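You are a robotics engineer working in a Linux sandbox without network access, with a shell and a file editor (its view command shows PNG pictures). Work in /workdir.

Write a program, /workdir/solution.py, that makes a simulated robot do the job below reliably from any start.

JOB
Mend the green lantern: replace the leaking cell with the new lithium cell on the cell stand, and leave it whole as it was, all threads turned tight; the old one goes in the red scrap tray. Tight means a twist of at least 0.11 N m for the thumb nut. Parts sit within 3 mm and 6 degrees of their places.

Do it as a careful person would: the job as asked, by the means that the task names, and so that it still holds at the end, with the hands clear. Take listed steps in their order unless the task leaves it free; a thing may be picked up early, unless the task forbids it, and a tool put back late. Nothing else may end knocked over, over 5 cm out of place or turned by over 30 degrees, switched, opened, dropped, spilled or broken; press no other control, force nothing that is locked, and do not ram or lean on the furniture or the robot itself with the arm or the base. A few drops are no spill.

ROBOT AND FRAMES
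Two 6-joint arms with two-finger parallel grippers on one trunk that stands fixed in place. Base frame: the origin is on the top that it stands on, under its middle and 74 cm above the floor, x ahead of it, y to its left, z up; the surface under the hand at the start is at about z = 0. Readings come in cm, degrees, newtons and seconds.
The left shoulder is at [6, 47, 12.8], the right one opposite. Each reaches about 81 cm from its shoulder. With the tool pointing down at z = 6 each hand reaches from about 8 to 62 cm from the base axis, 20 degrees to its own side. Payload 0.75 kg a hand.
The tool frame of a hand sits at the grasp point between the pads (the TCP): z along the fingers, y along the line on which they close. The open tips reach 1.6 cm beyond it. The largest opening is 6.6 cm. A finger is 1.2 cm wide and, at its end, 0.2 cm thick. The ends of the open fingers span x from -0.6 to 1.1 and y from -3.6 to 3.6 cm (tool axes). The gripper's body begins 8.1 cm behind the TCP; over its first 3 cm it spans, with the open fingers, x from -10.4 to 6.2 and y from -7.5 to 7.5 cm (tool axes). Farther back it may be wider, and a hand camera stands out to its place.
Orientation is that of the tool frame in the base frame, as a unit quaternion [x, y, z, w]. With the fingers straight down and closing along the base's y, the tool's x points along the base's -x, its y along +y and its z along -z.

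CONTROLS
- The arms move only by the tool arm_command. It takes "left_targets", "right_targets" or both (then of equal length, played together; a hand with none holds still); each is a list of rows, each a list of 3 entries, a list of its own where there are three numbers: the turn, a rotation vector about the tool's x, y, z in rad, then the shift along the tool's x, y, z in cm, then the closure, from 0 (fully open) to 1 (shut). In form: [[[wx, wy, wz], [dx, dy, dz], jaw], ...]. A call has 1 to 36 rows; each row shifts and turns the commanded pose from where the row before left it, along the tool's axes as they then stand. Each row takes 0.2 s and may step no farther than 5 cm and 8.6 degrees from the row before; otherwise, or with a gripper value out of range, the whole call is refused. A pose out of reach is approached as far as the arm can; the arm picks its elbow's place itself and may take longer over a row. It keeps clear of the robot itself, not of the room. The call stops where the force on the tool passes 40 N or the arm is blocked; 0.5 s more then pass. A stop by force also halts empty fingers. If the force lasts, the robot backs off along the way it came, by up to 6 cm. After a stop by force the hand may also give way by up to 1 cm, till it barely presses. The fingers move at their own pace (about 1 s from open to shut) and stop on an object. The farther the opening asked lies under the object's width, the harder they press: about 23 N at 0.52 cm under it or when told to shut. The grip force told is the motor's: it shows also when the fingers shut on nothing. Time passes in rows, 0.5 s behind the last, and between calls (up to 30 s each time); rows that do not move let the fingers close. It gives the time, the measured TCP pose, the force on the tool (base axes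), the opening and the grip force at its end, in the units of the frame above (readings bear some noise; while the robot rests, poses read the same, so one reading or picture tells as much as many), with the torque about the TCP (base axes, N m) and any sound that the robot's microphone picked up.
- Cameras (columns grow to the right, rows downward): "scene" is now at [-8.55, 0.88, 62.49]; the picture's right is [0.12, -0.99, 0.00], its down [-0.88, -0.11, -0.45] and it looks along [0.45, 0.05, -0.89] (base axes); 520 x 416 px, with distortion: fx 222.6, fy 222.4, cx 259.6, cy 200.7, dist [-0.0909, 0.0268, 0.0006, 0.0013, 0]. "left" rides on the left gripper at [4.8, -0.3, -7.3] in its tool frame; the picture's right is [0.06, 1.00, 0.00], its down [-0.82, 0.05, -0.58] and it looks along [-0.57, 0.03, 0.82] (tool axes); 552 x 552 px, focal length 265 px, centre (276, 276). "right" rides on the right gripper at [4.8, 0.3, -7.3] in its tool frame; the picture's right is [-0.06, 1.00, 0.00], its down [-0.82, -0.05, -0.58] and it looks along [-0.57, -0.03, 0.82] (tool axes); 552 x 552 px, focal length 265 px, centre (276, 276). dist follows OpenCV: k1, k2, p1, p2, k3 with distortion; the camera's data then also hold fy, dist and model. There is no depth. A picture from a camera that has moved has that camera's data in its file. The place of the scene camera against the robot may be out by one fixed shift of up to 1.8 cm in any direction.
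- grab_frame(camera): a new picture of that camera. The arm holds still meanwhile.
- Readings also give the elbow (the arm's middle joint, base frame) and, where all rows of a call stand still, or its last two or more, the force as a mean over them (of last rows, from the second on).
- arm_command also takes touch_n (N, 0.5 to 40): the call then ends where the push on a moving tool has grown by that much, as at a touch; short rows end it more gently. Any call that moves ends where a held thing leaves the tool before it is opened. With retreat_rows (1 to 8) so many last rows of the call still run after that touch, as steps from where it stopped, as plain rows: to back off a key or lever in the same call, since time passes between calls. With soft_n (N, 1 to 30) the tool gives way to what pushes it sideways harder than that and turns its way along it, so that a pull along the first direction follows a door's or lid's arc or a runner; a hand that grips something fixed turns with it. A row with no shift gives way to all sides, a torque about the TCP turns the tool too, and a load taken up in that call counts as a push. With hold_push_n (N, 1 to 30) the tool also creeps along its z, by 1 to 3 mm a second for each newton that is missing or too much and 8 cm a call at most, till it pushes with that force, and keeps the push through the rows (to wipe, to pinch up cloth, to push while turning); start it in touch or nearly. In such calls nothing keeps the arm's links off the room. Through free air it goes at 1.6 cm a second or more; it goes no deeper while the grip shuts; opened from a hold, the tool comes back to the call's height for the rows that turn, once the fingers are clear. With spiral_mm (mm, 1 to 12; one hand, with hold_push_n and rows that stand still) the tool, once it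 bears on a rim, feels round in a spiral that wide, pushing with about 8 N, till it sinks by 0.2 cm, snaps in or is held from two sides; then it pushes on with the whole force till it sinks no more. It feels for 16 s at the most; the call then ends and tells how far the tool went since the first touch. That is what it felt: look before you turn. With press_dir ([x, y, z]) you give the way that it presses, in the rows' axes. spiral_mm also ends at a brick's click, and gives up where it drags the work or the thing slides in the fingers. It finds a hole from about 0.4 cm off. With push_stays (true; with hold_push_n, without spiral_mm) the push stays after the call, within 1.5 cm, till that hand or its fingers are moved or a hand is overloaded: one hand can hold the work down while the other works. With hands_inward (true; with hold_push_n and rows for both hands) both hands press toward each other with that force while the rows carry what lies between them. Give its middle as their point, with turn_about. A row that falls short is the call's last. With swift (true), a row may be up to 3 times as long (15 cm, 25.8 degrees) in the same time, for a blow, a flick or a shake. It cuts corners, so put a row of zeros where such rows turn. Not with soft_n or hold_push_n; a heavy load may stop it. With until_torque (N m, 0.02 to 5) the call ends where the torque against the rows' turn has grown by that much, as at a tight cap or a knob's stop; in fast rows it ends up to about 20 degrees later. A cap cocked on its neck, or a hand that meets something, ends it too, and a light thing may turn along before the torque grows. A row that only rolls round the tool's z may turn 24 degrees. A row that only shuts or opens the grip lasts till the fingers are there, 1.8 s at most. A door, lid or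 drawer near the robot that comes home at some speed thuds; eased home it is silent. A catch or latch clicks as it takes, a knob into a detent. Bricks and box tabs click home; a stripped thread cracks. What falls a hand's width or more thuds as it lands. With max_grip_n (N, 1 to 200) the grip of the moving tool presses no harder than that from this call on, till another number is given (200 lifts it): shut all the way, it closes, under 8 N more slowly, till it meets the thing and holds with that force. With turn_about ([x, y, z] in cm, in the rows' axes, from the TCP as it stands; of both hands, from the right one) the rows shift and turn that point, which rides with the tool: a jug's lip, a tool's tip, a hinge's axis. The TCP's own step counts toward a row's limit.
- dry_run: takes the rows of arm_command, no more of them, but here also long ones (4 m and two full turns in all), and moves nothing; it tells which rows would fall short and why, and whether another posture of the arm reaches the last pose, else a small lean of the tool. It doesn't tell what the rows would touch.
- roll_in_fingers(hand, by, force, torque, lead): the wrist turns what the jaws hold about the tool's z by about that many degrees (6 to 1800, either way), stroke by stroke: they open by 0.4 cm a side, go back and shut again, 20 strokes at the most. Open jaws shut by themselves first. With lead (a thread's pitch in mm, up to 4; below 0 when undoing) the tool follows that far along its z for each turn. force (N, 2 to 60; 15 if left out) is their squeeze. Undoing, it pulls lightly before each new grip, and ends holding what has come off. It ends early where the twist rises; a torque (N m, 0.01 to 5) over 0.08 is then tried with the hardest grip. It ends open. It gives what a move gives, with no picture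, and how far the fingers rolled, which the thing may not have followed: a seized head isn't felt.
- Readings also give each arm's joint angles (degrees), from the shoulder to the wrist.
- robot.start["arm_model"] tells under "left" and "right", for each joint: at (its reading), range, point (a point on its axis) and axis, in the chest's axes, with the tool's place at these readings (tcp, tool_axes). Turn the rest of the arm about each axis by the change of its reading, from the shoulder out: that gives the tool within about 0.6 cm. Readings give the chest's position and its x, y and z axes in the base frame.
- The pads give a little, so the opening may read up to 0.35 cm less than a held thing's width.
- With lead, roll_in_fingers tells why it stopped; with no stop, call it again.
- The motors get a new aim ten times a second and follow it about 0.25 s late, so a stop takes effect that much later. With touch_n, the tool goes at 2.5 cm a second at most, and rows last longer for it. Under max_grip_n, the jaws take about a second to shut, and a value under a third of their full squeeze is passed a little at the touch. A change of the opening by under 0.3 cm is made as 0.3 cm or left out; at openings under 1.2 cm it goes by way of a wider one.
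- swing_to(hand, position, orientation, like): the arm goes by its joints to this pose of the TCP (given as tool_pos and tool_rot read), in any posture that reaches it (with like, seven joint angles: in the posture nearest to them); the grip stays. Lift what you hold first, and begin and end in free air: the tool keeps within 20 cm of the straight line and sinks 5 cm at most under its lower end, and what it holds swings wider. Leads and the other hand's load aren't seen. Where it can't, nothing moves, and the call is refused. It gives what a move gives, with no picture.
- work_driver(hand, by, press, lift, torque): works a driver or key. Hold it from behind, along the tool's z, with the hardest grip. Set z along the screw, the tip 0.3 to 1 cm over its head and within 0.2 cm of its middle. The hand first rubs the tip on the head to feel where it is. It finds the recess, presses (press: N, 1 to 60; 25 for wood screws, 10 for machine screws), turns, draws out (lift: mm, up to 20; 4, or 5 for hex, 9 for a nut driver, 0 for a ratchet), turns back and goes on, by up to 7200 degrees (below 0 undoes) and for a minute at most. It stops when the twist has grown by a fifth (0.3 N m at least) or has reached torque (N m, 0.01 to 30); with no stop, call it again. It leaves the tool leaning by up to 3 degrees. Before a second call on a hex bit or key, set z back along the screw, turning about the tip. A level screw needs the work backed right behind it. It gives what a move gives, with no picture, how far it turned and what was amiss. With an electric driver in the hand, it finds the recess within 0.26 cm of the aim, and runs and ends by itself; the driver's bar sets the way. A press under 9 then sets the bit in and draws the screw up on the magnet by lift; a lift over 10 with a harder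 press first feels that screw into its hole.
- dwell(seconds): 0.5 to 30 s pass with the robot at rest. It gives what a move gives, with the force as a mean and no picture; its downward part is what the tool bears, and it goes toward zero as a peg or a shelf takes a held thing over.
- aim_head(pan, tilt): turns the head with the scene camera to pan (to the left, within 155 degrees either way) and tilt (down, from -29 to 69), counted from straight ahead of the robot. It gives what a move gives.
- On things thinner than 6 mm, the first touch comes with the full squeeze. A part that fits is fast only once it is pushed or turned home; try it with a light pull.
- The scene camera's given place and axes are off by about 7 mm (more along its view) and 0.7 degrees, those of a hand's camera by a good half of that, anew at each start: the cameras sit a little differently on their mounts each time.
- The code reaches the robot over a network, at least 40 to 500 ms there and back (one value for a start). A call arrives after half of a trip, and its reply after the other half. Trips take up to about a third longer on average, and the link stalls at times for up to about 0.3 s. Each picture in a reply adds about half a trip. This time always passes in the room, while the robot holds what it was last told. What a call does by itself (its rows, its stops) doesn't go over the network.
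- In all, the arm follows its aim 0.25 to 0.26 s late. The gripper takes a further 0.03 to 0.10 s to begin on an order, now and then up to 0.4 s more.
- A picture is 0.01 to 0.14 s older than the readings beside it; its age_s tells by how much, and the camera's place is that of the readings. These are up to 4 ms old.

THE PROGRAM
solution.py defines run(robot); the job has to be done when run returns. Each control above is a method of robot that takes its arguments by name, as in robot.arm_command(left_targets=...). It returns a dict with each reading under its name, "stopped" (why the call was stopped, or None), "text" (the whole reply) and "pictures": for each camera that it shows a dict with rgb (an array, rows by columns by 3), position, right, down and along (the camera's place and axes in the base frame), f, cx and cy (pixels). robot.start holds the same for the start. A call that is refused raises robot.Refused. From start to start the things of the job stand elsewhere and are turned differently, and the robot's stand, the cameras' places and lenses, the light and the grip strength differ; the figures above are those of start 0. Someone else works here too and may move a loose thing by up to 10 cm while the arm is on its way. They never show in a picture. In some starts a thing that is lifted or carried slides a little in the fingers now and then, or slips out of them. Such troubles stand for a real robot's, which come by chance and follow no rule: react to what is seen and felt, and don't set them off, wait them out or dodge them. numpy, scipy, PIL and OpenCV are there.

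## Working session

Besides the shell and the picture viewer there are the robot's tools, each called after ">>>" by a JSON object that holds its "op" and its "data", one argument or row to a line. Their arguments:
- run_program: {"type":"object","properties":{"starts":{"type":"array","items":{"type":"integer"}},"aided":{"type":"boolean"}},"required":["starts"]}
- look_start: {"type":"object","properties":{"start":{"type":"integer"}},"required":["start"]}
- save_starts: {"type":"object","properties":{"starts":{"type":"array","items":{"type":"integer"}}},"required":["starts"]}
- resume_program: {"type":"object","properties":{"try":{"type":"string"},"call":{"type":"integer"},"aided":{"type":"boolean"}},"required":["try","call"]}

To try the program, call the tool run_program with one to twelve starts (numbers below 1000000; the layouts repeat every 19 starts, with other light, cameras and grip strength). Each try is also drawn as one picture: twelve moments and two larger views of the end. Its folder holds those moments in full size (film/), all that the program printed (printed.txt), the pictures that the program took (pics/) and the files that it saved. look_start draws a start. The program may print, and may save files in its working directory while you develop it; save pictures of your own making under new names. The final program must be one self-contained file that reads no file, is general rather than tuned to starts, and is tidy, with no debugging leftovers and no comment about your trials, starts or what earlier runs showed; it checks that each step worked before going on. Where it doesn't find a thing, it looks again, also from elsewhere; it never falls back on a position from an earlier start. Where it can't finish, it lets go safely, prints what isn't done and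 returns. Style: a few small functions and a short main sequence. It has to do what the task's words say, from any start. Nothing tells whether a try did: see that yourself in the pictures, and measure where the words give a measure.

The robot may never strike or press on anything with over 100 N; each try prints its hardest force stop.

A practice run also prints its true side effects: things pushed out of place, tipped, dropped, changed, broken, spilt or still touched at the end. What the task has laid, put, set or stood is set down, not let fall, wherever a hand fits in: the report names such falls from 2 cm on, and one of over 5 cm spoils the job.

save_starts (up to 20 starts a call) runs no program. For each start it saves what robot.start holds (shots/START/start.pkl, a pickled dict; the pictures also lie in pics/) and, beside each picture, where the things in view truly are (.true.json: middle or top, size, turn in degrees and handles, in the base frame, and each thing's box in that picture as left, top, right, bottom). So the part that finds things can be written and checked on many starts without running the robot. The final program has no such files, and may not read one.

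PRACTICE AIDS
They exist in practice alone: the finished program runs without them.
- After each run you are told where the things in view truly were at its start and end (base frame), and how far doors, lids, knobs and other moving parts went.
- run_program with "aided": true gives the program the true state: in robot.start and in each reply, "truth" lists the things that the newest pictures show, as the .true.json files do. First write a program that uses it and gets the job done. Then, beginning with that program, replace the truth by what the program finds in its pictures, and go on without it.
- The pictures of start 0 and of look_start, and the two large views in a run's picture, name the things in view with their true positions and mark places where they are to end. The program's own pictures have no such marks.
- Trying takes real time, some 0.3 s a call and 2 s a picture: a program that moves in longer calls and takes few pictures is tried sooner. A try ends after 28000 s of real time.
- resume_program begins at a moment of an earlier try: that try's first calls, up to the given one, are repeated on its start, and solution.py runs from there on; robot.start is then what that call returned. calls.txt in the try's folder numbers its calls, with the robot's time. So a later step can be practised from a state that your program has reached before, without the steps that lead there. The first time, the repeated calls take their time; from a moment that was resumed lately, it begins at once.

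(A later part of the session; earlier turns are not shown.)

```bash
cd /workdir && ls dev && wc -l dev/p*.py && cat dev/mk.sh && cat dev/p1.py
```

```text
arm1.py
dims.py
e1.py
e10.py
e11.py
e2.py
e3.py
e4.py
e5.py
e6.py
e7.py
e8.py
e9.py
ed.py
fingercal.pkl
fingercal.py
holds.py
hook.py
kin0.py
lg.sh
lib0.py
mk.sh
mont.py
mv.py
nuts.py
p1.py
p2.py
p3.py
p4.py
p5.py
parts.py
pecks.py
plot.py
show.py
sum.py
t1.py
t10.py
t11.py
t12.py
t13.py
t2.py
t20.py
t3.pkl
t3.py
t30.py
t31.py
t32.py
t4.py
t5.py
t6.py
t7.py
t8.py
t9.py
twists.py
view.py
vis0.py
widths.py
x1.py
x_drop.py
x_probe.py
  165 dev/p1.py
  172 dev/p2.py
  265 dev/p3.py
  264 dev/p4.py
  528 dev/p5.py
   12 dev/parts.py
   19 dev/pecks.py
   13 dev/plot.py
 1438 total
#!/bin/bash
# usage: mk.sh [run step] [extra.py]; builds the development solution
cd /workdir
R=None; [ -n "$2" ] && R="('$1', $2)"
{ cat dev/p1.py dev/p2.py dev/p3.py dev/p4.py dev/p5.py; [ -n "$3" ] && cat $3; echo "RESUME = $R"; cat dev/hook.py; } > solution.py
python3 -m py_compile solution.py
[ -n "$2" ] && python3 -c "import pickle; print('resume at call', pickle.load(open('runs/$1/state$2.pkl','rb'))['calls'])"
true
"""Swaps the leaking cell of the lantern.

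The thumb nut comes off, the cover is lifted off the rod with all that stands on it, the cells
are changed, and all goes back in reverse. Things are found by colour, then measured by fitting
their edges in the hand cameras' pictures. Lengths are in cm; poses are 4 x 4 matrices.
"""
from collections import namedtuple
from contextlib import contextmanager, suppress
from functools import cached_property
from itertools import product

import cv2
import numpy as np
from numpy.linalg import inv, norm
from scipy.linalg import block_diag
from scipy.spatial.transform import Rotation


class Trouble(Exception):
    """A step has not worked."""


# ---------------------------------------------------------------- poses

def frame(position=(0, 0, 0), axes=np.eye(3)):
    T = np.eye(4)
    T[:3, :3], T[:3, 3] = axes, position
    return T


def turn(axis, degrees):
    return Rotation.from_euler(axis, degrees, degrees=True).as_matrix()


def upright(position, yaw=0.0):
    return frame(position, turn('z', yaw))


def pointing(position, yaw, pitch=0.0):
    """A tool pose with the fingers down, or pitched forward, and the camera behind them."""
    return frame(position, turn('z', yaw) @ turn('y', -pitch) @ np.diag([-1.0, 1.0, -1.0]))


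def nudge(x):
    return frame(x[:3], Rotation.from_rotvec(x[3:]).as_matrix())


def twist(T):
    return np.r_[T[:3, 3], Rotation.from_matrix(T[:3, :3]).as_rotvec()]


def apply(T, points):
    return np.asarray(points, float) @ T[:3, :3].T + T[:3, 3]


def up(T, rise):
    return frame([0, 0, rise]) @ T


def heading(T):
    return np.degrees(np.arctan2(-T[0, 1], T[1, 1]))


def lean(T):
    return np.degrees(np.arccos(np.clip(T[2, 2], -1, 1)))


def apart(A, B):
    return norm(A[:2, 3] - B[:2, 3])


def wrap(angle, period=360):
    return (angle + period / 2) % period - period / 2


def unit(v):
    return v / (norm(v, axis=-1, keepdims=True) + 1e-12)


# ---------------------------------------------------------------- shapes

# An upright prism with half sizes hx, hy and corner radius r. A mouth is just the rim of a hole;
# the flanks of a glossy solid mirror what is round them, and count for less.
Solid = namedtuple('Solid', 'hx hy r z0 z1 x mouth glossy', defaults=(0.0, False, False))


def drum(diameter, z0, z1, **kind):
    return Solid(diameter / 2, diameter / 2, diameter / 2, z0, z1, **kind)


def mouth(diameter, z):
    return drum(diameter, z, z, mouth=True)


def shifted(shape, z, x=0.0):
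    return [s._replace(z0=s.z0 + z, z1=s.z1 + z, x=s.x + x) for s in shape]


COVER_SEAT, NUT_SEAT, CELL_SEAT = 4.2, 14.0, 0.5
SOCKET_X, SOCKET_TOP, ROD_TOP = 2.12, 4.8, 15.2
THREAD, PITCH = 0.6, 0.1
NUT = [drum(3.0, 0, 1.6), mouth(0.66, 1.6)]
OLD_CELL = [drum(1.77, 0, 6.45, glossy=True), mouth(0.76, 6.6)]
NEW_CELL = [drum(1.8, 0, 4.85, glossy=True), drum(1.72, 4.85, 6.45, glossy=True)]
COVER = [Solid(4.2, 2.8, 0.4, 0, 3.4)]
DISC, DISC_REST = [drum(4.5, 0, 1.0), mouth(0.7, 1.0)], 3.4
TOWER, TOWER_REST = [drum(2.2, 0, 3.3), mouth(0.7, 3.3)], 4.4
GLOBE, GLOBE_REST = [drum(5.4, 0, 5.0), mouth(4.65, 5.0)], 3.4
HOOD, HOOD_REST = [drum(5.8, 0.6, 2.0), mouth(0.72, 2.0)], 7.8
STACK = COVER + shifted(DISC[:1], DISC_REST) + shifted(TOWER[:1], TOWER_REST) + shifted(HOOD, HOOD_REST)
BASE = [Solid(4.2, 2.8, 0.35, 0, COVER_SEAT), Solid(3.82, 2.42, 0.33, COVER_SEAT, SOCKET_TOP),
        drum(0.56, SOCKET_TOP, ROD_TOP)]
TRAY, TRAY_FLOOR = [Solid(7.5, 5.5, 0.8, 0, 2.7)], 0.4


def rim(solid, step):
    """Points round a solid's cross-section, and their outward normals."""
    a, b = solid.hx - solid.r, solid.hy - solid.r
    corners = np.array([[a, b], [-a, b], [-a, -b], [a, -b]])
    centres, angles = [], []
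    for k, corner in enumerate(corners):
        side = corners[(k + 1) % 4] - corner
        n, m = max(4, int(solid.r * np.pi / 2 / step)), int(norm(side) / step)
        centres += [corner] * n + [corner + side * (i + 0.5) / m for i in range(m)]
        angles += list(k + (np.arange(n) + 0.5) / n) + [k + 1] * m
    angles = np.array(angles) * np.pi / 2
    normals = np.c_[np.cos(angles), np.sin(angles)]
    return np.array(centres) + solid.r * normals + [solid.x, 0], normals


def contour(shape, eye, step):
    """Points and tangents of a shape's rims, and of its flanks as an eye sees them."""
    points, tangents = [], []
    for solid in shape:
        p, n = rim(solid, step)
        for z in {solid.z0, solid.z1}:
            points.append(np.c_[p, np.full(len(p), z)])
            tangents.append(np.c_[-n[:, 1], n[:, 0], np.zeros(len(p))])
        facing = ((eye[:2] - p) * n).sum(1)
        z = np.arange(solid.z0 + step / 2, solid.z1, step * (5 if solid.glossy else 1))
        for i in np.flatnonzero(facing * np.roll(facing, -1) < 0):
            pair = [i, (i + 1) % len(p)]
            share = np.abs(facing[pair[::-1]]) / np.abs(facing[pair]).sum()
            flank = share @ (p - solid.r * n)[pair] + solid.r * unit(share @ n[pair])
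            points.append(np.c_[np.tile(flank, (len(z), 1)), z])
            tangents.append(np.tile([0, 0, 1.0], (len(z), 1)))
    return np.vstack(points), np.vstack(tangents)


def hidden(points, eye, shape, grow):
    """Which points a slightly grown or shrunk shape hides from an eye."""
    behind = np.zeros(len(points), bool)
    rays = eye - points + 1e-9
    for s in shape:
        if s.mouth:
            continue
        a = (np.array([s.x - s.hx, -s.hy, s.z0]) - grow - points) / rays
        b = (np.array([s.x + s.hx, s.hy, s.z1]) + grow - points) / rays
        enter, leave = np.minimum(a, b).max(1).clip(0, 1), np.maximum(a, b).min(1).clip(0, 1)
        t = enter[:, None] + np.outer(leave - enter, np.linspace(0, 1, 9))
        out = np.abs(points[:, None, :2] + t[..., None] * rays[:, None, :2] - [s.x, 0]) - [s.hx - s.r, s.hy - s.r]
        behind |= (leave > enter) & (norm(out.clip(0), axis=2).min(1) < s.r + grow)
    return behind
```

```bash
cd /workdir && cat dev/p2.py dev/p3.py
```

```text
# ---------------------------------------------------------------- pictures

# Corners of a finger in the tool frame, y counted from its inner face.
FINGER_EDGE = np.array([[1.602, 1.819, -2.13], [0.896, 0.163, 1.47], [0.896, 0.008, 1.47],
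                        [-0.088, 0.008, 1.47], [-1.929, 0.516, -3.63]])
FINGER_MASK = np.array([[1.6, 1.82, -2], [0.9, 0.16, 1.6], [0.9, 0, 1.6], [-0.09, 0, 1.6],
                        [-2.9, 0.6, -6.2], [-2.9, 0.6, -9], [2, 9, -9], [3, 4.95, -5]])
GRID = 0.5
TABLE = np.stack(np.meshgrid(np.arange(5, 56, GRID), np.arange(-50, 50, GRID), [0], indexing='ij'), -1)[:, :, 0]

Fit = namedtuple('Fit', 'pose quality information')


def distances(place):
    return norm((TABLE - place)[..., :2], axis=2)


class View:
    """A picture without distortion, and the pose of the camera that took it."""

    def __init__(self, picture, pose):
        self.rgb, self.f, self.pose = picture['rgb'], picture['f'], pose
        self.centre = np.array([picture['cx'], picture['cy']]) - 0.5
        if 'dist' in picture:
            K = np.array([[self.f, 0, self.centre[0]], [0, self.f, self.centre[1]], [0, 0, 1]])
            self.rgb = cv2.undistort(self.rgb, K, np.array(picture['dist'], float))
        self.tone = cv2.GaussianBlur(np.log(self.rgb.astype(np.float32) + 20), (0, 0), 0.7)
        self.gx, self.gy = (cv2.Sobel(self.tone, -1, i, 1 - i, ksize=1) / 2 for i in (1, 0))
        self.clear = np.pad(np.ones(np.array(self.rgb.shape[:2]) - 6, np.uint8), 3)

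    def blank(self, corners):
        outline = [self.pixels(corners).round().astype(np.int32)]
        cv2.fillPoly(self.clear, outline, 0)
        cv2.polylines(self.clear, outline, True, 0, 5)

    def pixels(self, points):
        p = apply(inv(self.pose), points)
        return p[..., :2] / p[..., 2:].clip(0.5) * self.f + self.centre

    def sample(self, image, pixels):
        i = np.round(pixels).astype(int).clip(0, np.array(self.clear.shape[::-1]) - 1)
        return image[i[..., 1], i[..., 0]]

    def across(self, pixels, normals, offsets):
        """Colour gradients across and along edges, at some offsets to their sides."""
        at = (pixels[:, None] + offsets[:, None] * normals[:, None]).astype(np.float32)
        gx, gy = (cv2.remap(g, at, None, cv2.INTER_CUBIC) for g in (self.gx, self.gy))
        nx, ny = normals[:, None, :1], normals[:, None, 1:]
        return gx * nx + gy * ny, gx * ny - gy * nx, self.sample(self.clear, at)

    @cached_property
    def edge_maps(self):
        """Blurred edge strength at half size, for each of eight directions."""
        maps = []
        for a in np.arange(8) * np.pi / 8:
            across = norm(self.gx * np.cos(a) + self.gy * np.sin(a), axis=2)
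            along = norm(self.gx * np.sin(a) - self.gy * np.cos(a), axis=2)
            strength = np.tanh((across - 1.5 * along).clip(0) / 0.08).astype(np.float32) * self.clear
            maps.append(cv2.GaussianBlur(cv2.dilate(strength, np.ones((3, 3))), (0, 0), 1.2)[::2, ::2])
        return np.array(maps)

    @cached_property
    def colours(self):
        """Masks of the colours that matter, judged against the table's own."""
        at = self.pixels(TABLE[10:80:2, 40:160:2])
        seen = self.sample(self.tone, at)[self.sample(self.clear, at) > 0]
        r, g, b = np.moveaxis(self.tone - np.median(seen, axis=0), 2, 0)
        masks = dict(green=(g - r > 0.3) & (g - b > 0.05) & (g < -0.25), blue=(b - r > 0.25) & (b - g > 0.08),
                     red=(r - g > 0.6) & (g - b < 0.3), brown=(r - b > 0.2) & (g < -0.4),
                     dark=(g < -0.8) & (abs(r - g) < 0.25), grey=(b - r > 0.045) & (b - r < 0.3),
                     table=(abs(r - g) < 0.08) & (abs(g - b) < 0.1) & (g > -0.7))
        masks['other'] = ~(masks['green'] | masks['blue'] | masks['red'] | masks['dark'])
        return {name: mask & (self.clear > 0) for name, mask in masks.items()}

    def share(self, marks, places):
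        """How many of a thing's colour marks show, were it to stand at some places."""
        toward = unit((self.pose[:3, 3] - places) * [1, 1, 0])
        beside = np.cross([0, 0, 1], toward)
        return np.mean([self.sample(self.colours[colour], self.pixels(places + a * toward + b * beside + [0, 0, z]))
                        for colour, a, b, z in marks], axis=0)

    def spot(self, marks, doubt):
        """Where on the table a thing's colour marks fit best, less some doubt, and the share of them that do."""
        score = self.share(marks, TABLE)
        smooth = cv2.GaussianBlur(score, (0, 0), 1) - doubt
        peak = TABLE.reshape(-1, 3)[smooth.argmax()]
        top = (distances(peak) < 4) & (smooth > smooth.max() - 0.03)
        return TABLE[top].mean(0), score[top].max()

    def edges(self, shape, pose, others, step=0.2):
        """Points and tangents of the edges of a shape that neither it nor other shapes hide."""
        eye = (inv(pose) @ self.pose)[:3, 3]
        points, tangents = contour(shape, eye, step)
        keep = ~hidden(points, eye, shape, -0.02)
        for other, at in others:
            keep &= ~hidden(apply(inv(at) @ pose, points), (inv(at) @ self.pose)[:3, 3], other, 0.03)
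        return points[keep], tangents[keep]

    def trace(self, points, tangents, pose):
        pixels = self.pixels(apply(pose, points))
        along = unit(self.pixels(apply(pose, points + 0.01 * tangents)) - pixels)
        return pixels, np.c_[-along[:, 1], along[:, 0]]

    def slide(self, shape, guess, others, sigma, reach, tries):
        """Scored poses: variations of a guess, each slid across the picture to its best match."""
        points, tangents = self.edges(shape, guess, others, 0.4 if shape[0].hx > 2 else 0.2)
        if len(points) < 10:
            return []
        h, eye, middle = reach // 2, self.pose[:3, 3], frame(points.mean(0))
        padded = np.pad(self.edge_maps, ((0, 0), (2 * h + 1,) * 2, (2 * h + 1,) * 2))
        windows = np.lib.stride_tricks.sliding_window_view(padded, (2 * h + 1,) * 2, (1, 2))
        aim, random, found = (guess @ middle)[:3, 3], np.random.default_rng(0), []
        for k in range(tries):
            pose = guess @ middle @ nudge(random.normal(size=6) * sigma * 0.6 * (k > 0))
            pose[:3, 3] = eye + unit(aim - eye) * norm(pose[:3, 3] - eye)
            pixels, normals = self.trace(points, tangents, pose @ inv(middle))
            way = np.round(np.arctan2(normals[:, 1], normals[:, 0]) / np.pi * 8).astype(int) % 8
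            i = (np.round(pixels / 2).astype(int) + h + 1).clip(0, np.array(windows.shape[2:0:-1]) - 1)
            score = windows[way, i[:, 1], i[:, 0]].mean(0)
            shift = 2 * (np.array(np.unravel_index(score.argmax(), score.shape))[::-1] - h)
            ray = self.pose[:3, :3] @ np.r_[(self.pixels(aim) + shift - self.centre) / self.f, 1]
            swing = Rotation.align_vectors([unit(ray)], [unit(aim - eye)])[0].as_matrix()
            found.append((score.max(), frame(eye, swing) @ frame(-eye) @ pose @ inv(middle), guess))
        return found

    def fit(self, shape, pose, guess, sigma, others):
        """Draws a pose onto the nearest edges, held near a guess by its standard deviations."""
        prior = np.diag(np.asarray(sigma, float) ** -2)
        for reach in (6, 4, 3, 2, 1.5, 1.5):
            points, tangents = self.edges(shape, pose, others)
            pixels, normals = self.trace(points, tangents, pose)
            keep = self.sample(self.clear, pixels) > 0
            if keep.sum() < 20:
                return Fit(pose, 0.0, prior)
            points, pixels, normals = points[keep], pixels[keep], normals[keep]
            offsets = np.arange(-reach, reach + 0.01, 0.25)
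            across, along, clear = self.across(pixels, normals, offsets)
            miss, slope = crest((norm(across, axis=2) - 0.7 * norm(along, axis=2)).clip(0) * clear, offsets, 0.06)
            strength = np.tanh(slope / 0.04) ** 2
            J = np.stack([((self.pixels(apply(pose @ nudge(e), points)) - pixels) * normals).sum(1) / 1e-4
                          for e in 1e-4 * np.eye(6)], 1)
            step, information = robust_step(J, miss, strength, reach, prior, twist(inv(guess) @ pose))
            pose = pose @ nudge(step)
        return Fit(pose, np.mean(strength * (abs(miss - J @ step) < 0.8)), information)

    def find(self, shape, guesses, sigma, others=(), reach=12, tries=12):
        """The best fit of a shape within some pixels of one of the guessed poses."""
        starts = [s for guess in guesses for s in self.slide(shape, guess, others, np.array(sigma), reach, tries)]
        starts.sort(key=lambda start: -start[0])
        fits = [self.fit(shape, pose, guess, sigma, others) for _, pose, guess in starts[:2 + reach // 15]]
        return max(fits, key=lambda fit: fit.quality, default=Fit(guesses[0], 0.0, None))


def crest(profiles, offsets, strong):
    """The place and height of each profile's best peak: a strong one, near the middle."""
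    a, b, c = profiles[:, :-2], profiles[:, 1:-1], profiles[:, 2:]
    height = b * ((b >= c) & (b > a)).astype(float)
    place = offsets[1:-1] + (0.125 * (a - c) / np.minimum(a - 2 * b + c, -1e-9)).clip(-0.25, 0.25)
    best = (np.tanh(height / strong) * np.exp(-0.5 * (offsets[1:-1] / offsets[-1]) ** 2)).argmax(1)
    return place[np.arange(len(best)), best], height[np.arange(len(best)), best]


def robust_step(J, miss, strength, reach, prior, offset):
    """A least-squares step that plays down stray edges."""
    step = np.zeros(6)
    for scale in reach / np.array([2, 3, 4, 4]):
        weight = strength / (1 + ((J @ step - miss) / scale) ** 2) / max(1.0, scale) ** 2
        information = J.T @ (J * weight[:, None]) + prior
        step = np.linalg.solve(information, J.T @ (weight * miss) - prior @ offset)
    return step, information


# ---------------------------------------------------------------- arms

JOINTS = [0, 1, 3, 4, 5, 6]
REST = np.radians([60, 20, 70, 0, 90, 0])
PLAY = np.radians([0.12, 0.4, 0.35, 0.12, 0.2, 0.15])       # dead band of each joint
PLAY_PER_CM = np.radians([0, 0.013, 0, 0, 0, 0])            # its growth with the arm's lever
SAG_PER_CM = np.radians([0, -0.02, 0, 0, 0, 0])
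MARGIN = np.radians([1, 1, 1, 1, 1, 5])                     # kept from the joints' limits
WIDEST, CLEAR_Z = 6.6, 16.5


class Arm:
    """One arm: its kinematics with the joints' reading errors, and moves that allow for friction."""

    def __init__(self, robot, side):
        self.robot, self.side = robot, side
        model = robot.start['arm_model'][side]
        chest = frame(robot.start['chest position'], np.transpose(robot.start['chest axes']))
        self.zero, self.limits = np.radians(model['at'])[JOINTS], np.radians(model['range'])[JOINTS]
        self.pivots = apply(chest, model['point'])[JOINTS]
        self.axes = unit(np.array(model['axis'])[JOINTS] @ chest[:3, :3].T)
        self.home = chest @ frame(model['tcp'], Rotation.from_matrix(np.transpose(model['tool_axes'])).as_matrix())
        self.skews = np.cross(np.eye(3), self.axes[:, None])
        self.sign = 1 if side == 'left' else -1
        self.roll_sign = np.sign(self.axes[5] @ self.home[:3, 2])
        along = unit(np.array([-0.574, 0.035 * self.sign, 0.818]))
        down = unit(np.cross(along, [0.06 * self.sign, 0.998, 0]))
        self.mount = frame([4.8, -0.3 * self.sign, -7.3], np.c_[np.cross(down, along), down, along])
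        self.errors = np.zeros(18)      # joint offsets, joint slopes, camera mount
        self.mount_doubt, self.sightings, self.landmarks = None, [], []
        self.load, self.load_width, self.slipped = None, 0.0, False
        self.read(robot.start)
        self.aim, self.aim_doubt = self.q.copy(), 1.0       # the commanded pose cannot be read
        self.play, self.closure = PLAY.copy(), 0.0

    def chain(self, q):
        """The tool pose and its Jacobian at some joint angles."""
        R, t, pivots, axes = np.eye(3), np.zeros(3), [], []
        for K, axis, pivot, angle in zip(self.skews, self.axes, self.pivots, q - self.zero):
            pivots.append(R @ pivot + t)
            axes.append(R @ axis)
            R = R @ (np.eye(3) + np.sin(angle) * K + (1 - np.cos(angle)) * K @ K)
            t = pivots[-1] - R @ pivot
        T = frame(t, R) @ self.home
        return T, np.c_[np.cross(axes, T[:3, 3] - pivots), axes].T

    def corrected(self, q, errors=None):
        errors = self.errors if errors is None else errors
        return self.chain(q + errors[:6] + errors[6:12] * (q - REST))

    def camera(self, q, errors):
        return self.corrected(q, errors)[0] @ self.mount @ nudge(errors[12:18])

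    @property
    def pose(self):
        return self.corrected(self.q)[0]

    @property
    def clear_height(self):
        return CLEAR_Z + max(3.0, self.load.held[2, 3] if self.load else 0)

    def span(self, place):
        return norm(place[..., :2] - self.pivots[0, :2], axis=-1)

    def bearing(self, place):
        return np.degrees(np.arctan2(*(place[:2] - self.pivots[0, :2])[::-1]))

    def solve(self, T, near=None):
        """Joint readings that put the tool at a pose, or None."""
        q = near
        if near is None:
            q = REST.copy()
            q[0] = np.radians(self.bearing(T[:3, 3] - 20 * T[:3, 2])) * self.axes[0, 2]
            q[5] = twist(inv(self.corrected(q)[0]) @ T)[5] * self.roll_sign
        for _ in range(40):
            at, J = self.corrected(q)
            miss = np.r_[T[:3, 3] - at[:3, 3], at[:3, :3] @ twist(inv(at) @ T)[3:]]
            if np.abs(miss * [1, 1, 1, 20, 20, 20]).max() < 1e-3:
                return wrap(q, 2 * np.pi) if near is None else q
            step = np.linalg.lstsq(J, miss, rcond=1e-6)[0]
            q = q + step / max(1, np.abs(step).max() / 0.3)
        return None

    def reaches(self, T):
        q = self.solve(T)
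        return (q is not None and q[2] > 0.3 and q[4] > 0.2
                and np.all((q > self.limits[:, 0] + MARGIN) & (q < self.limits[:, 1] - MARGIN)))

    def within_reach(self, T):
        """The pose, drawn toward the shoulder as far as is needed."""
        inward = unit((self.pivots[0] - T[:3, 3]) * [1, 1, 0])
        for shift in range(30):
            if self.reaches(frame(shift * inward) @ T):
                return frame(shift * inward) @ T
        raise Trouble('a place is out of reach')

    def rolled_to(self, T, degrees):
        """The pose, with the last joint rolled clockwise from the middle of its range by some angle."""
        if not self.reaches(T):
            raise Trouble('a place is out of reach')
        return self.corrected(np.r_[self.solve(T)[:5], np.radians(degrees) * self.roll_sign])[0]

    def read(self, reply):
        q = np.radians(reply[f'{self.side}_joint angles'])[JOINTS]
        T, J = self.chain(q)
        miss = reply[f'{self.side}_tool_pos'] - T[:3, 3]
        self.q = q + J[:3].T @ np.linalg.solve(J[:3] @ J[:3].T + 300 * np.eye(3), miss)
        self.opening, self.stopped = reply[f'{self.side}_grip_width'], reply.get('stopped')
        self.torque = np.array(reply[f'{self.side}_ft_torque'])
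        if self.load and (abs(self.opening - self.load_width) > 0.25 or 'left the tool' in (self.stopped or '')):
            self.slipped = True

    def require_hold(self):
        if self.slipped:
            raise Trouble(f'the {self.load.name} has slipped from the fingers')

    def command(self, steps, **options):
        """Plays steps of the tool (shift, then turn) until they end or the robot stops them."""
        rows = [[list(map(float, step[3:])), list(map(float, step[:3])), self.closure] for step in steps]
        for i in range(0, len(rows), 36):
            self.read(self.robot.arm_command(**{f'{self.side}_targets': rows[i:i + 36]}, **options))
            if self.stopped:
                break
        if self.stopped or 'hold_push_n' in options:
            self.aim, self.aim_doubt = self.q.copy(), 1.0
        self.require_hold()
        if self.stopped and 'until_torque' not in options:
            raise Trouble(f'the {self.side} arm was stopped: {self.stopped}')

    def slack(self, q, way):
        """How far the joints' aims have to lead them, going some way."""
        T, J = self.chain(q)
        lever = np.abs(J[2] - 10 * np.cross(J[3:].T, T[:3, 2])[:, 2])
        return SAG_PER_CM * lever + (self.play + PLAY_PER_CM * lever) * way

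    def move(self, T, speed=12.0, free=True):
        """Goes to a pose in a straight line; a free move also teaches the friction model."""
        goal, start = self.solve(T), self.pose[:3, 3]
        if goal is None:
            raise Trouble('a place is out of reach')
        swing = np.degrees(norm(goal - self.q)) / min(25, 4 * speed)
        t = np.linspace(0, 1, int(2.7 + max(norm(T[:3, 3] - start) / speed, swing) / 0.2))
        t, path = t * t * (3 - 2 * t), [self.q]
        for share in t[1:]:
            between = self.q + share * (goal - self.q)
            q = self.solve(frame(start + share * (T[:3, 3] - start), self.corrected(between)[0][:3, :3]), between)
            path.append(between if q is None else q)
        way = np.clip(np.diff(path, axis=0) / np.diff(t)[:, None] / np.radians(0.06), -1, 1)
        aims = [q + self.slack(q, w) for q, w in zip(path, np.r_[way[:1], way])]
        aims += [aims[-1], aims[-1], goal + self.slack(goal, 0)]
        poses = [self.chain(q)[0] for q in [self.aim] + aims]
        steps = [twist(inv(a) @ b) for a, b in zip(poses, poses[1:])]
        parts = [int(max(norm(step[:3]) / 4.9, norm(step[3:]) / 0.148)) + 1 for step in steps]
        self.aim = aims[-1]
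        self.command([step / n for step, n in zip(steps, parts) for _ in range(n)])
        if free:
            miss = np.clip((goal - self.q) * np.abs(way[-1]), -0.03, 0.03)
            self.aim = self.aim - (0.4 + 0.5 * self.aim_doubt) * miss
            self.play = np.clip(self.play + 0.1 * (1 - self.aim_doubt) * miss * way[-1], 0, 2 * PLAY)
            self.aim_doubt /= 3

    def settle(self, T, tolerance=0.1, speed=5.0):
        """Repeats a move until the tool rests within a tolerance of the pose."""
        for tries in range(8):
            self.move(T, speed)
            miss = T[:3, 3] - self.pose[:3, 3]
            if norm(miss * [1, 1, 0.5]) < tolerance:
                return
            if tries and max(norm(miss[:2]), -miss[2]) > 0.55:
                self.aim_doubt = 1.0
                raise Trouble(f'something is in the way of the {self.side} hand')

    def hoist(self, T, speed=3.0):
        """Goes up or down; with a load of loose parts in stages, so that a slip is noticed at once."""
        rise = T[2, 3] - self.pose[2, 3]
        stages = int(abs(rise) / 1.5) + 1 if self.load and self.load.loose else 1
        for left in reversed(range(stages)):
            self.move(up(T, -rise * left / stages), speed)

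    def travel(self, T):
        """Goes to a pose by way of a height at which the hand and its load clear everything."""
        here, goal, climb = self.pose, self.solve(T), 3.0 if self.load else 6.0
        if goal is None or apart(here, T) > 1.5 or abs(goal - self.q)[5] > 0.2 or lean(inv(here) @ T) > 10:
            for end, go, speed in ((here, self.hoist, climb), (T, self.move, 8.0)):
                if end[2, 3] < self.clear_height - 0.5:
                    go(self.within_reach(up(end, self.clear_height - end[2, 3])), speed)
        self.hoist(T, climb) if T[2, 3] < self.clear_height - 0.5 else self.move(T, 8.0)

    def roll(self, degrees, step=22.0, **options):
        """Turns the tool about its own axis, clockwise seen from behind."""
        n = int(abs(degrees) / step) + 1
        self.aim[5] += np.radians(degrees) * self.roll_sign
        self.command([np.r_[np.zeros(5), np.radians(degrees) / n]] * n, **options)

    def grip(self, opening):
        self.closure = float(np.clip(1 - opening / WIDEST, 0, 1))
        self.command([np.zeros(6)])

    def look(self, mask=True):
        self.read(self.robot.dwell(seconds=0.5))
        picture = self.robot.grab_frame(camera=self.side)['pictures'][self.side]
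        view = View(picture, self.camera(self.q, self.errors))
        for side in (1, -1) if mask else ():
            view.blank(apply(self.pose, (FINGER_MASK + [0, self.opening / 2, 0]) * [1, side, 1]))
        return view

    def stow(self):
        """Takes the hand up and out of the scene camera's way."""
        self.travel(pointing(self.pivots[0] * [1, 1, 0] + [26, 0, 25], -20 * self.sign))

    def align_camera(self):
        """Finds how the camera sits on the hand from the outline of the fingers."""
        shots = []
        for opening in (2.6, WIDEST):
            self.grip(opening)
            shots.append((self.look(mask=False), *finger_outline(self.opening)))
        prior, x = np.diag(np.r_[[0.35] * 3, [0.007] * 3] ** -2.0), np.zeros(6)
        for reach in (35, 20, 10, 4, 2, 2):
            rows = []
            for view, points, tangents in shots:
                tool = view.pose @ inv(nudge(x)) @ inv(self.mount)
                pixels, normals = view.trace(points, tangents, tool)
                offsets = np.arange(-reach, reach + 0.01, 0.25)
                miss, slope = crest(view.across(pixels, normals, offsets)[0].mean(2), offsets, 0.5)
                J = [((view.pixels(apply(view.pose @ inv(self.mount @ nudge(x + e)), points)) - pixels) * normals).sum(1)
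                     for e in 1e-4 * np.eye(6)]
                rows.append(np.c_[np.transpose(J) / 1e-4, miss, slope > 0.15])
            rows = np.vstack(rows)
            step, information = robust_step(rows[:, :6], rows[:, 6], rows[:, 7], reach, prior, x)
            x = x + step
        self.mount, self.mount_doubt = self.mount @ nudge(x), inv(information)

    def learn(self, fit):
        """Adds a sighting of the newest landmark, solves for the arm's errors and gives its pose."""
        doubt = 4 * inv(fit.information) + np.diag([0.03, 0.03, 0.03, 0.001, 0.001, 0.002]) ** 2
        self.sightings.append((self.q, inv(fit.pose) @ self.camera(self.q, self.errors),
                               np.linalg.cholesky(inv(doubt)).T, len(self.landmarks) - 1))

        def misses(x):
            marks = [upright([a, b, 0], yaw) for a, b, yaw in x[18:].reshape(-1, 3)]
            return np.concatenate([weight @ twist(seen @ inv(self.camera(q, x)) @ marks[k])
                                   for q, seen, weight, k in self.sightings])

        prior = inv(block_diag(np.diag(np.radians([1, 1, 1, 4, 3, 5] + [0.8] * 6) ** 2), self.mount_doubt,
                               np.diag([5.0, 5.0, 30.0] * len(self.landmarks)) ** 2))
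        x, expected = np.r_[self.errors, np.ravel(self.landmarks)], np.r_[np.zeros(18), np.ravel(self.landmarks)]
        for _ in range(3):
            miss = misses(x)
            J = np.transpose([(misses(x + e) - miss) / 1e-5 for e in 1e-5 * np.eye(len(x))])
            x = x - np.linalg.solve(J.T @ J + prior, J.T @ miss + prior @ (x - expected))
        self.errors, self.landmarks = x[:18], list(x[18:].reshape(-1, 3))
        return upright([x[-3], x[-2], 0], x[-1])


def finger_outline(opening):
    """Points and tangents on the edges that both fingers show against the table."""
    points, tangents = [], []
    for side in (1, -1):
        corners = (FINGER_EDGE + [0, opening / 2, 0]) * [1, side, 1]
        for i, first, last, n in ((0, 0.25, 0.95, 16), (2, 0.15, 0.85, 8), (3, 0.03, 0.95, 24)):
            points.append(corners[i] + np.outer(np.linspace(first, last, n), corners[i + 1] - corners[i]))
            tangents.append(np.tile(side * unit(corners[i + 1] - corners[i]), (n, 1)))
    return np.vstack(points), np.vstack(tangents)
```

```bash
cd /workdir && cat dev/p4.py
```

```text
# ---------------------------------------------------------------- things on the table

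def ring(colour, radius, z, n=8):
    return [(colour, radius * np.cos(a), radius * np.sin(a), z) for a in np.arange(n) * 2 * np.pi / n]


def pairs(colour, toward, beside, z):
    return [(colour, toward, beside, z), (colour, toward, -beside, z)]


# Colour marks: (colour, cm toward the camera, cm to the side, height).
STACK_MARKS = (pairs('green', 1.5, 1.6, 9.8) + pairs('green', 0, 2.2, 9.8) + pairs('dark', 2.8, 1.5, 0.4)
               + pairs('other', 0, 4.5, 9.8) + [('green', 2.2, 0, 9.8), ('other', -4.5, 0, 9.8)])
LANTERN_MARKS = [(c, a, b, z + COVER_SEAT) for c, a, b, z in STACK_MARKS] + pairs('green', 2.8, 0.8, 0.4)
BASE_MARKS = pairs('green', 2.6, 1.2, 0.5) + pairs('green', 2.6, 1.2, 3) + ring('green', 2.7, 4.2) + ring('other', 6.5, 2, 6)
COVER_MARKS = sum((pairs('dark', 2.8, 1.2, z) for z in (0.4, 1.6, 2.8)), ring('other', 7, 2, 4))
HOOD_MARKS = ring('green', 2.2, 2) + ring('table', 5, 1, 6)
DISC_MARKS = ring('grey', 1.6, 1) + ring('table', 4, 1, 6)
GLOBE_MARKS = ring('grey', 1.5, 2.5) + ring('table', 5.5, 2.5, 6)
TOWER_MARKS = ring('grey', 0.75, 3.3, 6) + pairs('table', 0, 2, 3.3) + pairs('table', -1.7, 1, 3.3)
NUT_MARKS = ring('dark', 0.9, 1.6, 6) + pairs('dark', 1.2, 0.5, 0.6) + ring('other', 2.8, 0.8, 6)
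NEW_MARKS = sum((pairs('blue', 0.9, 0.3, z) for z in (0.6, 1.7, 2.8, 3.9)), pairs('other', 0, 1.8, 1.5) + pairs('other', 0, 1.8, 4))
OLD_MARKS = ring('brown', 0.65, 6.47, 6) + pairs('table', 0, 1.8, 6.4)
TRAY_MARKS = ring('red', 2, 1) + ring('red', 4.5, 1.5) + ring('red', 6.5, 2, 16)

PAD = np.array([0.25, 0, 0.9])      # the middle of the grip in the tool frame
HAND = np.array([[(-10.4, -7.5, -24), (6.2, 7.5, -8.1)], [(3, -2.5, -9), (6.5, 2.5, -6)],
                 [(-3, -7, -8.1), (3, 7, -2)], [(-1.5, -4, -2), (1.6, 4, 1.6)]])
POLE = [drum(7, 0, 45)]
GOOD_FIT, SURE_FIT, WORK_SPAN = 0.5, 0.75, 47.5
CELL_PITCH = 7                      # the lean that keeps the gripper's body off the rod


class Thing:
    """A thing that stands on the table, has a seat (x, z) on the lantern, or is held."""

    def __init__(self, name, shape, marks, width=0.0, grip=0.0, seat=None, pitch=0, rest=0.0, loose=False):
        self.name, self.shape, self.marks = name, shape, marks
        self.width, self.grip, self.seat, self.pitch = width, grip, seat, pitch
        self.opening, self.rest, self.loose = width + 1.5, rest, loose
        self.pose = self.held = self.last_seen = None
        self.misses = []        # where it has been looked for in vain since
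        self.berth = seat       # the seat that it may fall into, should it slip from the fingers
        self.proud = 0.0        # how much higher than its place it was last seen
        self.top = max(s.z1 for s in shape)
        self.round = shape[0].hx == shape[0].hy

    @property
    def place(self):
        return self.pose[:3, 3]


class Bench:
    """What is known of the table, and the ways of looking at it."""

    def __init__(self, robot):
        self.robot = robot
        self.arms = [Arm(robot, 'left'), Arm(robot, 'right')]
        self.lantern = Thing('lantern', BASE, LANTERN_MARKS, 5.8, 13.3)
        self.nut = Thing('thumb nut', NUT, NUT_MARKS, 3.0, 1.35, (0, NUT_SEAT))
        self.stack = Thing('cover', STACK, STACK_MARKS, 5.6, 2.6, (0, COVER_SEAT), loose=True)
        self.hood = Thing('hood', HOOD, HOOD_MARKS, 5.8, 1.3, rest=HOOD_REST)
        self.globe = Thing('globe', GLOBE, GLOBE_MARKS, 5.4, 4.0, rest=GLOBE_REST)
        self.tower = Thing('diode tower', TOWER, TOWER_MARKS, 2.2, 2.6, rest=TOWER_REST)
        self.disc = Thing('reflector disc', DISC, DISC_MARKS, 4.5, 0.85, rest=DISC_REST)
        self.old = Thing('leaking cell', OLD_CELL, OLD_MARKS, 1.8, 5.7, (SOCKET_X, CELL_SEAT), CELL_PITCH)
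        self.kept = Thing('sound cell', NEW_CELL, NEW_MARKS, seat=(-SOCKET_X, CELL_SEAT))
        self.new = Thing('new cell', NEW_CELL, NEW_MARKS, 1.8, 5.7, pitch=CELL_PITCH)
        self.tray = Thing('tray', TRAY, TRAY_MARKS)
        self.things = [self.lantern, self.nut, self.stack, self.old, self.kept, self.new, self.tray]
        self.arm = self.home = self.overview = None
        self.scene_shift, self.shaken = np.zeros(3), False

    def parts(self, thing):
        return [thing] + [t for t in self.things if t.seat and thing is self.lantern]

    def outline(self, thing):
        """A thing's shape, with all that sits on it."""
        return thing.shape + [s for t in self.parts(thing)[1:] for s in shifted(t.shape, t.seat[1], t.seat[0])]

    def others(self, thing):
        for arm in self.arms:
            if arm.load:
                self.note(arm.load, arm.pose @ arm.load.held)
        return [(t.shape, t.pose) for t in self.things if t.pose is not None and t not in self.parts(thing)]

    def note(self, thing, pose, sure=True):
        thing.pose = pose
        if sure:
            thing.last_seen, thing.misses = thing.place, []
        for part in self.parts(thing)[1:]:
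            part.pose = pose @ frame([part.seat[0], 0, part.seat[1]])

    def unload(self, arm, seat):
        """Notes that an arm's load now has a seat, or else stands below the hand."""
        thing, at = arm.load, arm.pose @ arm.load.held
        arm.load, arm.slipped, thing.seat = None, False, seat
        self.note(thing, upright(at[:3, 3] * [1, 1, 0], heading(at)))
        self.note(self.lantern, self.lantern.pose)

    def detach(self, part):
        """From now on a part that has ridden on the cover is a thing of its own."""
        if part not in self.things:
            self.things.append(part)
            self.stack.shape = [s for s in self.stack.shape if s not in shifted(part.shape, part.rest)]
            self.stack.marks = COVER_MARKS
            self.note(part, up(self.stack.pose, part.rest))

    def nearest_arm(self, place):
        return min(self.arms, key=lambda arm: arm.span(place))

    def survey(self, pan=0):
        """Takes a picture of the whole table, with the hands out of the way."""
        for arm in self.arms:
            arm.stow()
        self.robot.aim_head(pan=pan, tilt=56)
        picture = self.robot.grab_frame(camera='scene')['pictures']['scene']
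        axes = np.transpose([picture['right'], picture['down'], picture['along']])
        self.overview = View(picture, frame(picture['position'] + self.scene_shift, axes))

    def marks(self, thing):
        return BASE_MARKS if thing is self.lantern and not self.stack.seat else thing.marks

    def spot(self, view, thing):
        """A rough pose from the thing's colours, or None."""
        doubt = 1.0 * (distances(0) < 10) + sum(arm.span(TABLE) < 14 for arm in self.arms)
        taken = [t.place for t in self.things if t.last_seen is not None and not t.seat and t not in (thing, self.tray)]
        doubt += 0.25 * np.any([distances(place) < 3 for place in thing.misses + taken], axis=0)
        if thing.last_seen is not None:
            doubt += 0.02 * (distances(thing.last_seen) - 11).clip(0)
        place, score = view.spot(self.marks(thing), doubt)
        return upright(place, 0 if thing.pose is None else heading(thing.pose)) if score > 0.7 else None

    def search(self, thing):
        """Looks for a thing all over the table."""
        if thing.pose is not None:
            thing.misses.append(thing.place)
        for pan in (0, 20, -20):
            self.survey(pan)
            pose = self.spot(self.overview, thing)
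            if pose is not None:
                return self.note(thing, pose, sure=False)
        raise Trouble(f'the {thing.name} is nowhere to be seen')

    def fit(self, view, thing, guess, tilt=0.005, wide=False):
        yaws = range(-80, 100, 20) if wide and not thing.round else [0]
        rough = 0.15 + 20 * tilt if wide else 0.15
        sigma = [1.5 if wide else 0.4] * 2 + [rough, tilt, tilt, 0.01 if thing.round else 0.15]
        return view.find(self.outline(thing), [guess @ upright([0, 0, 0], yaw) for yaw in yaws], sigma,
                         self.others(thing), 50 if wide else 14)

    def recognise(self, view, thing, tilt=0.005):
        """The fit of a thing where it was, or else wherever its colours show it."""
        best = self.fit(view, thing, thing.pose, tilt)
        for guess, enough in ((thing.pose, SURE_FIT), (None, GOOD_FIT + 0.1)):
            if best.quality < enough and (guess is not None or (guess := self.spot(view, thing)) is not None):
                fit = self.fit(view, thing, guess, tilt, True)
                if fit.quality > best.quality and view.share(self.marks(thing), fit.pose[:3, 3]) > 0.45:
                    best = fit
        return best

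    def measure(self, view, thing):
        """Notes the pose of a standing thing; tells whether the picture shows it."""
        if thing.seat and not self.measure(view, self.lantern):
            return False
        fit = self.fit(view, thing, thing.pose) if thing.seat else self.recognise(view, thing)
        if fit.quality > GOOD_FIT:
            x, y, z = apply(fit.pose, [0, 0, thing.grip])
            self.note(thing, upright([x, y, thing.place[2] if thing.seat or z > thing.grip + 2 else 0], heading(fit.pose)))
            thing.proud = z - thing.grip - thing.place[2]
        return fit.quality > GOOD_FIT

    def locate(self, arm, thing, yaw=None):
        """Goes over a thing and measures it; if it is not there, looks from elsewhere."""
        for tries in range(7):
            was = thing.pose
            way = arm.bearing(thing.place) + [0, 40, -40][tries % 3] if yaw is None or tries else yaw
            pitch = np.clip(2 * (arm.span(thing.place) - 52), 0, 25)
            arm.travel(arm.within_reach(pointing([*thing.place[:2], arm.clear_height], way, pitch)))
            if self.measure(arm.look(), thing):
                if apart(was, thing.pose) < 3:
                    return
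            elif tries % 3 == 1:
                self.search(self.lantern if thing.seat else thing)
        raise Trouble(f'the {thing.name} cannot be made out')

    def calibrate(self, arm, thing):
        """Learns the errors of an arm's readings from several views of a standing thing."""
        for other in self.arms:
            other.stow()
        if arm.mount_doubt is None:
            arm.align_camera()
        good = 0
        for side, pitch, back, z in 2 * [(0, 0, 5, 24), (-70, 0, 5, 23), (-70, 25, 6, 20), (-20, -12, 1, 21),
                                         (0, 28, 10, 20), (20, 0, 2, 20), (70, 25, 6, 20), (70, -5, 4, 23)]:
            yaw = arm.bearing(thing.place) + side
            tool = arm.within_reach(pointing(thing.place * [1, 1, 0] + turn('z', yaw) @ [-back, 0, z], yaw, pitch))
            arm.travel(tool)
            fit = self.recognise(arm.look(), thing, 0.06 if len(arm.sightings) < 5 else 0.02)
            if fit.quality < GOOD_FIT:
                continue
            if not good or (good > 3 and apart(fit.pose, thing.pose) > 1):
                arm.landmarks.append([*fit.pose[:2, 3], heading(fit.pose)])
            self.note(thing, arm.learn(fit))
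            good += 1
            if good == 8:
                return
        self.search(thing)
        raise Trouble(f'the {arm.side} hand does not see the {thing.name} well')

    def pinpoint(self, arm, point):
        """Measures the lantern from three sides, to place one of its points exactly."""
        self.locate(arm, self.lantern)
        above, weights, places, yaws = apply(self.lantern.pose, point), [], [], []
        for side in (-100, 0, 100):
            arm.travel(pointing([*above[:2], 19], arm.bearing(above) + side))
            view = arm.look()
            fit = self.fit(view, self.lantern, self.lantern.pose)
            places.append(apply(fit.pose, point))
            if fit.quality < GOOD_FIT or norm(places[-1] - above) > 0.6:
                raise Trouble('the lantern has moved')
            ray = unit(places[-1] - view.pose[:3, 3])
            weights.append(np.eye(3) - 0.9 * np.outer(ray, ray))
            yaws.append(wrap(heading(fit.pose) - heading(self.lantern.pose)))
        place = np.linalg.solve(sum(weights), sum(w @ p for w, p in zip(weights, places)))
        self.note(self.lantern, upright([*place[:2], point[2]], heading(self.lantern.pose) + np.mean(yaws)) @ frame(-np.array(point)))

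    def clutter(self, ignore=None):
        """For each point of the table, how far the nearest thing is."""
        view = self.overview
        free = view.sample(view.colours['table'], view.pixels(TABLE))
        if ignore:
            eye = view.pose[:3, 3] - ignore.place
            free |= hidden(TABLE.reshape(-1, 3) - ignore.place, eye, [drum(13, -1, 7), drum(9, 7, 17)], 0).reshape(free.shape)
        free = cv2.medianBlur(free.astype(np.uint8), 3)
        return GRID * cv2.distanceTransform(np.pad(free, 1), cv2.DIST_L2, 5)[1:-1, 1:-1]

    def free_place(self, thing, near, spans):
        """A clear place for a thing, close to a point and within some arms' spans."""
        self.survey()
        radius = thing.shape[0].hx + 3.5
        margins = [self.clutter(thing if thing is self.lantern else None) - radius,
                   distances(0) - 16, 42 - TABLE[..., 0]]
        for arm, span in spans:
            margins += [span - arm.span(TABLE), arm.span(TABLE) - 26]
        for other in self.things:
            if other is not thing and other.pose is not None and not other.seat:
                gap = 14 if other.top > 8 else radius + other.shape[0].hy
                margins.append(distances(other.place) - gap)
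        score = np.min(margins, axis=0).clip(None, 0) - 0.03 * distances(near)
        return TABLE.reshape(-1, 3)[score.argmax()]

    def roomiest(self, arm, thing, tools):
        """The first of some tool poses that is in reach and leaves room round the hand, or None."""
        points = np.vstack([apply(pose, np.c_[p, np.full(len(p), z)]) for shape, pose in self.others(thing) + [(POLE, np.eye(4))]
                            for s in shape for p in [rim(s, 1.0)[0]] for z in np.arange(s.z1, s.z0, -2)])

        def room(tool):
            p = apply(inv(tool), points)[:, None]
            return min(1.5, np.maximum(HAND[:, 0] - p, p - HAND[:, 1]).max(2).min())

        return max((T for T in tools if arm.reaches(T) and arm.reaches(up(T, 4))), key=room, default=None)
```

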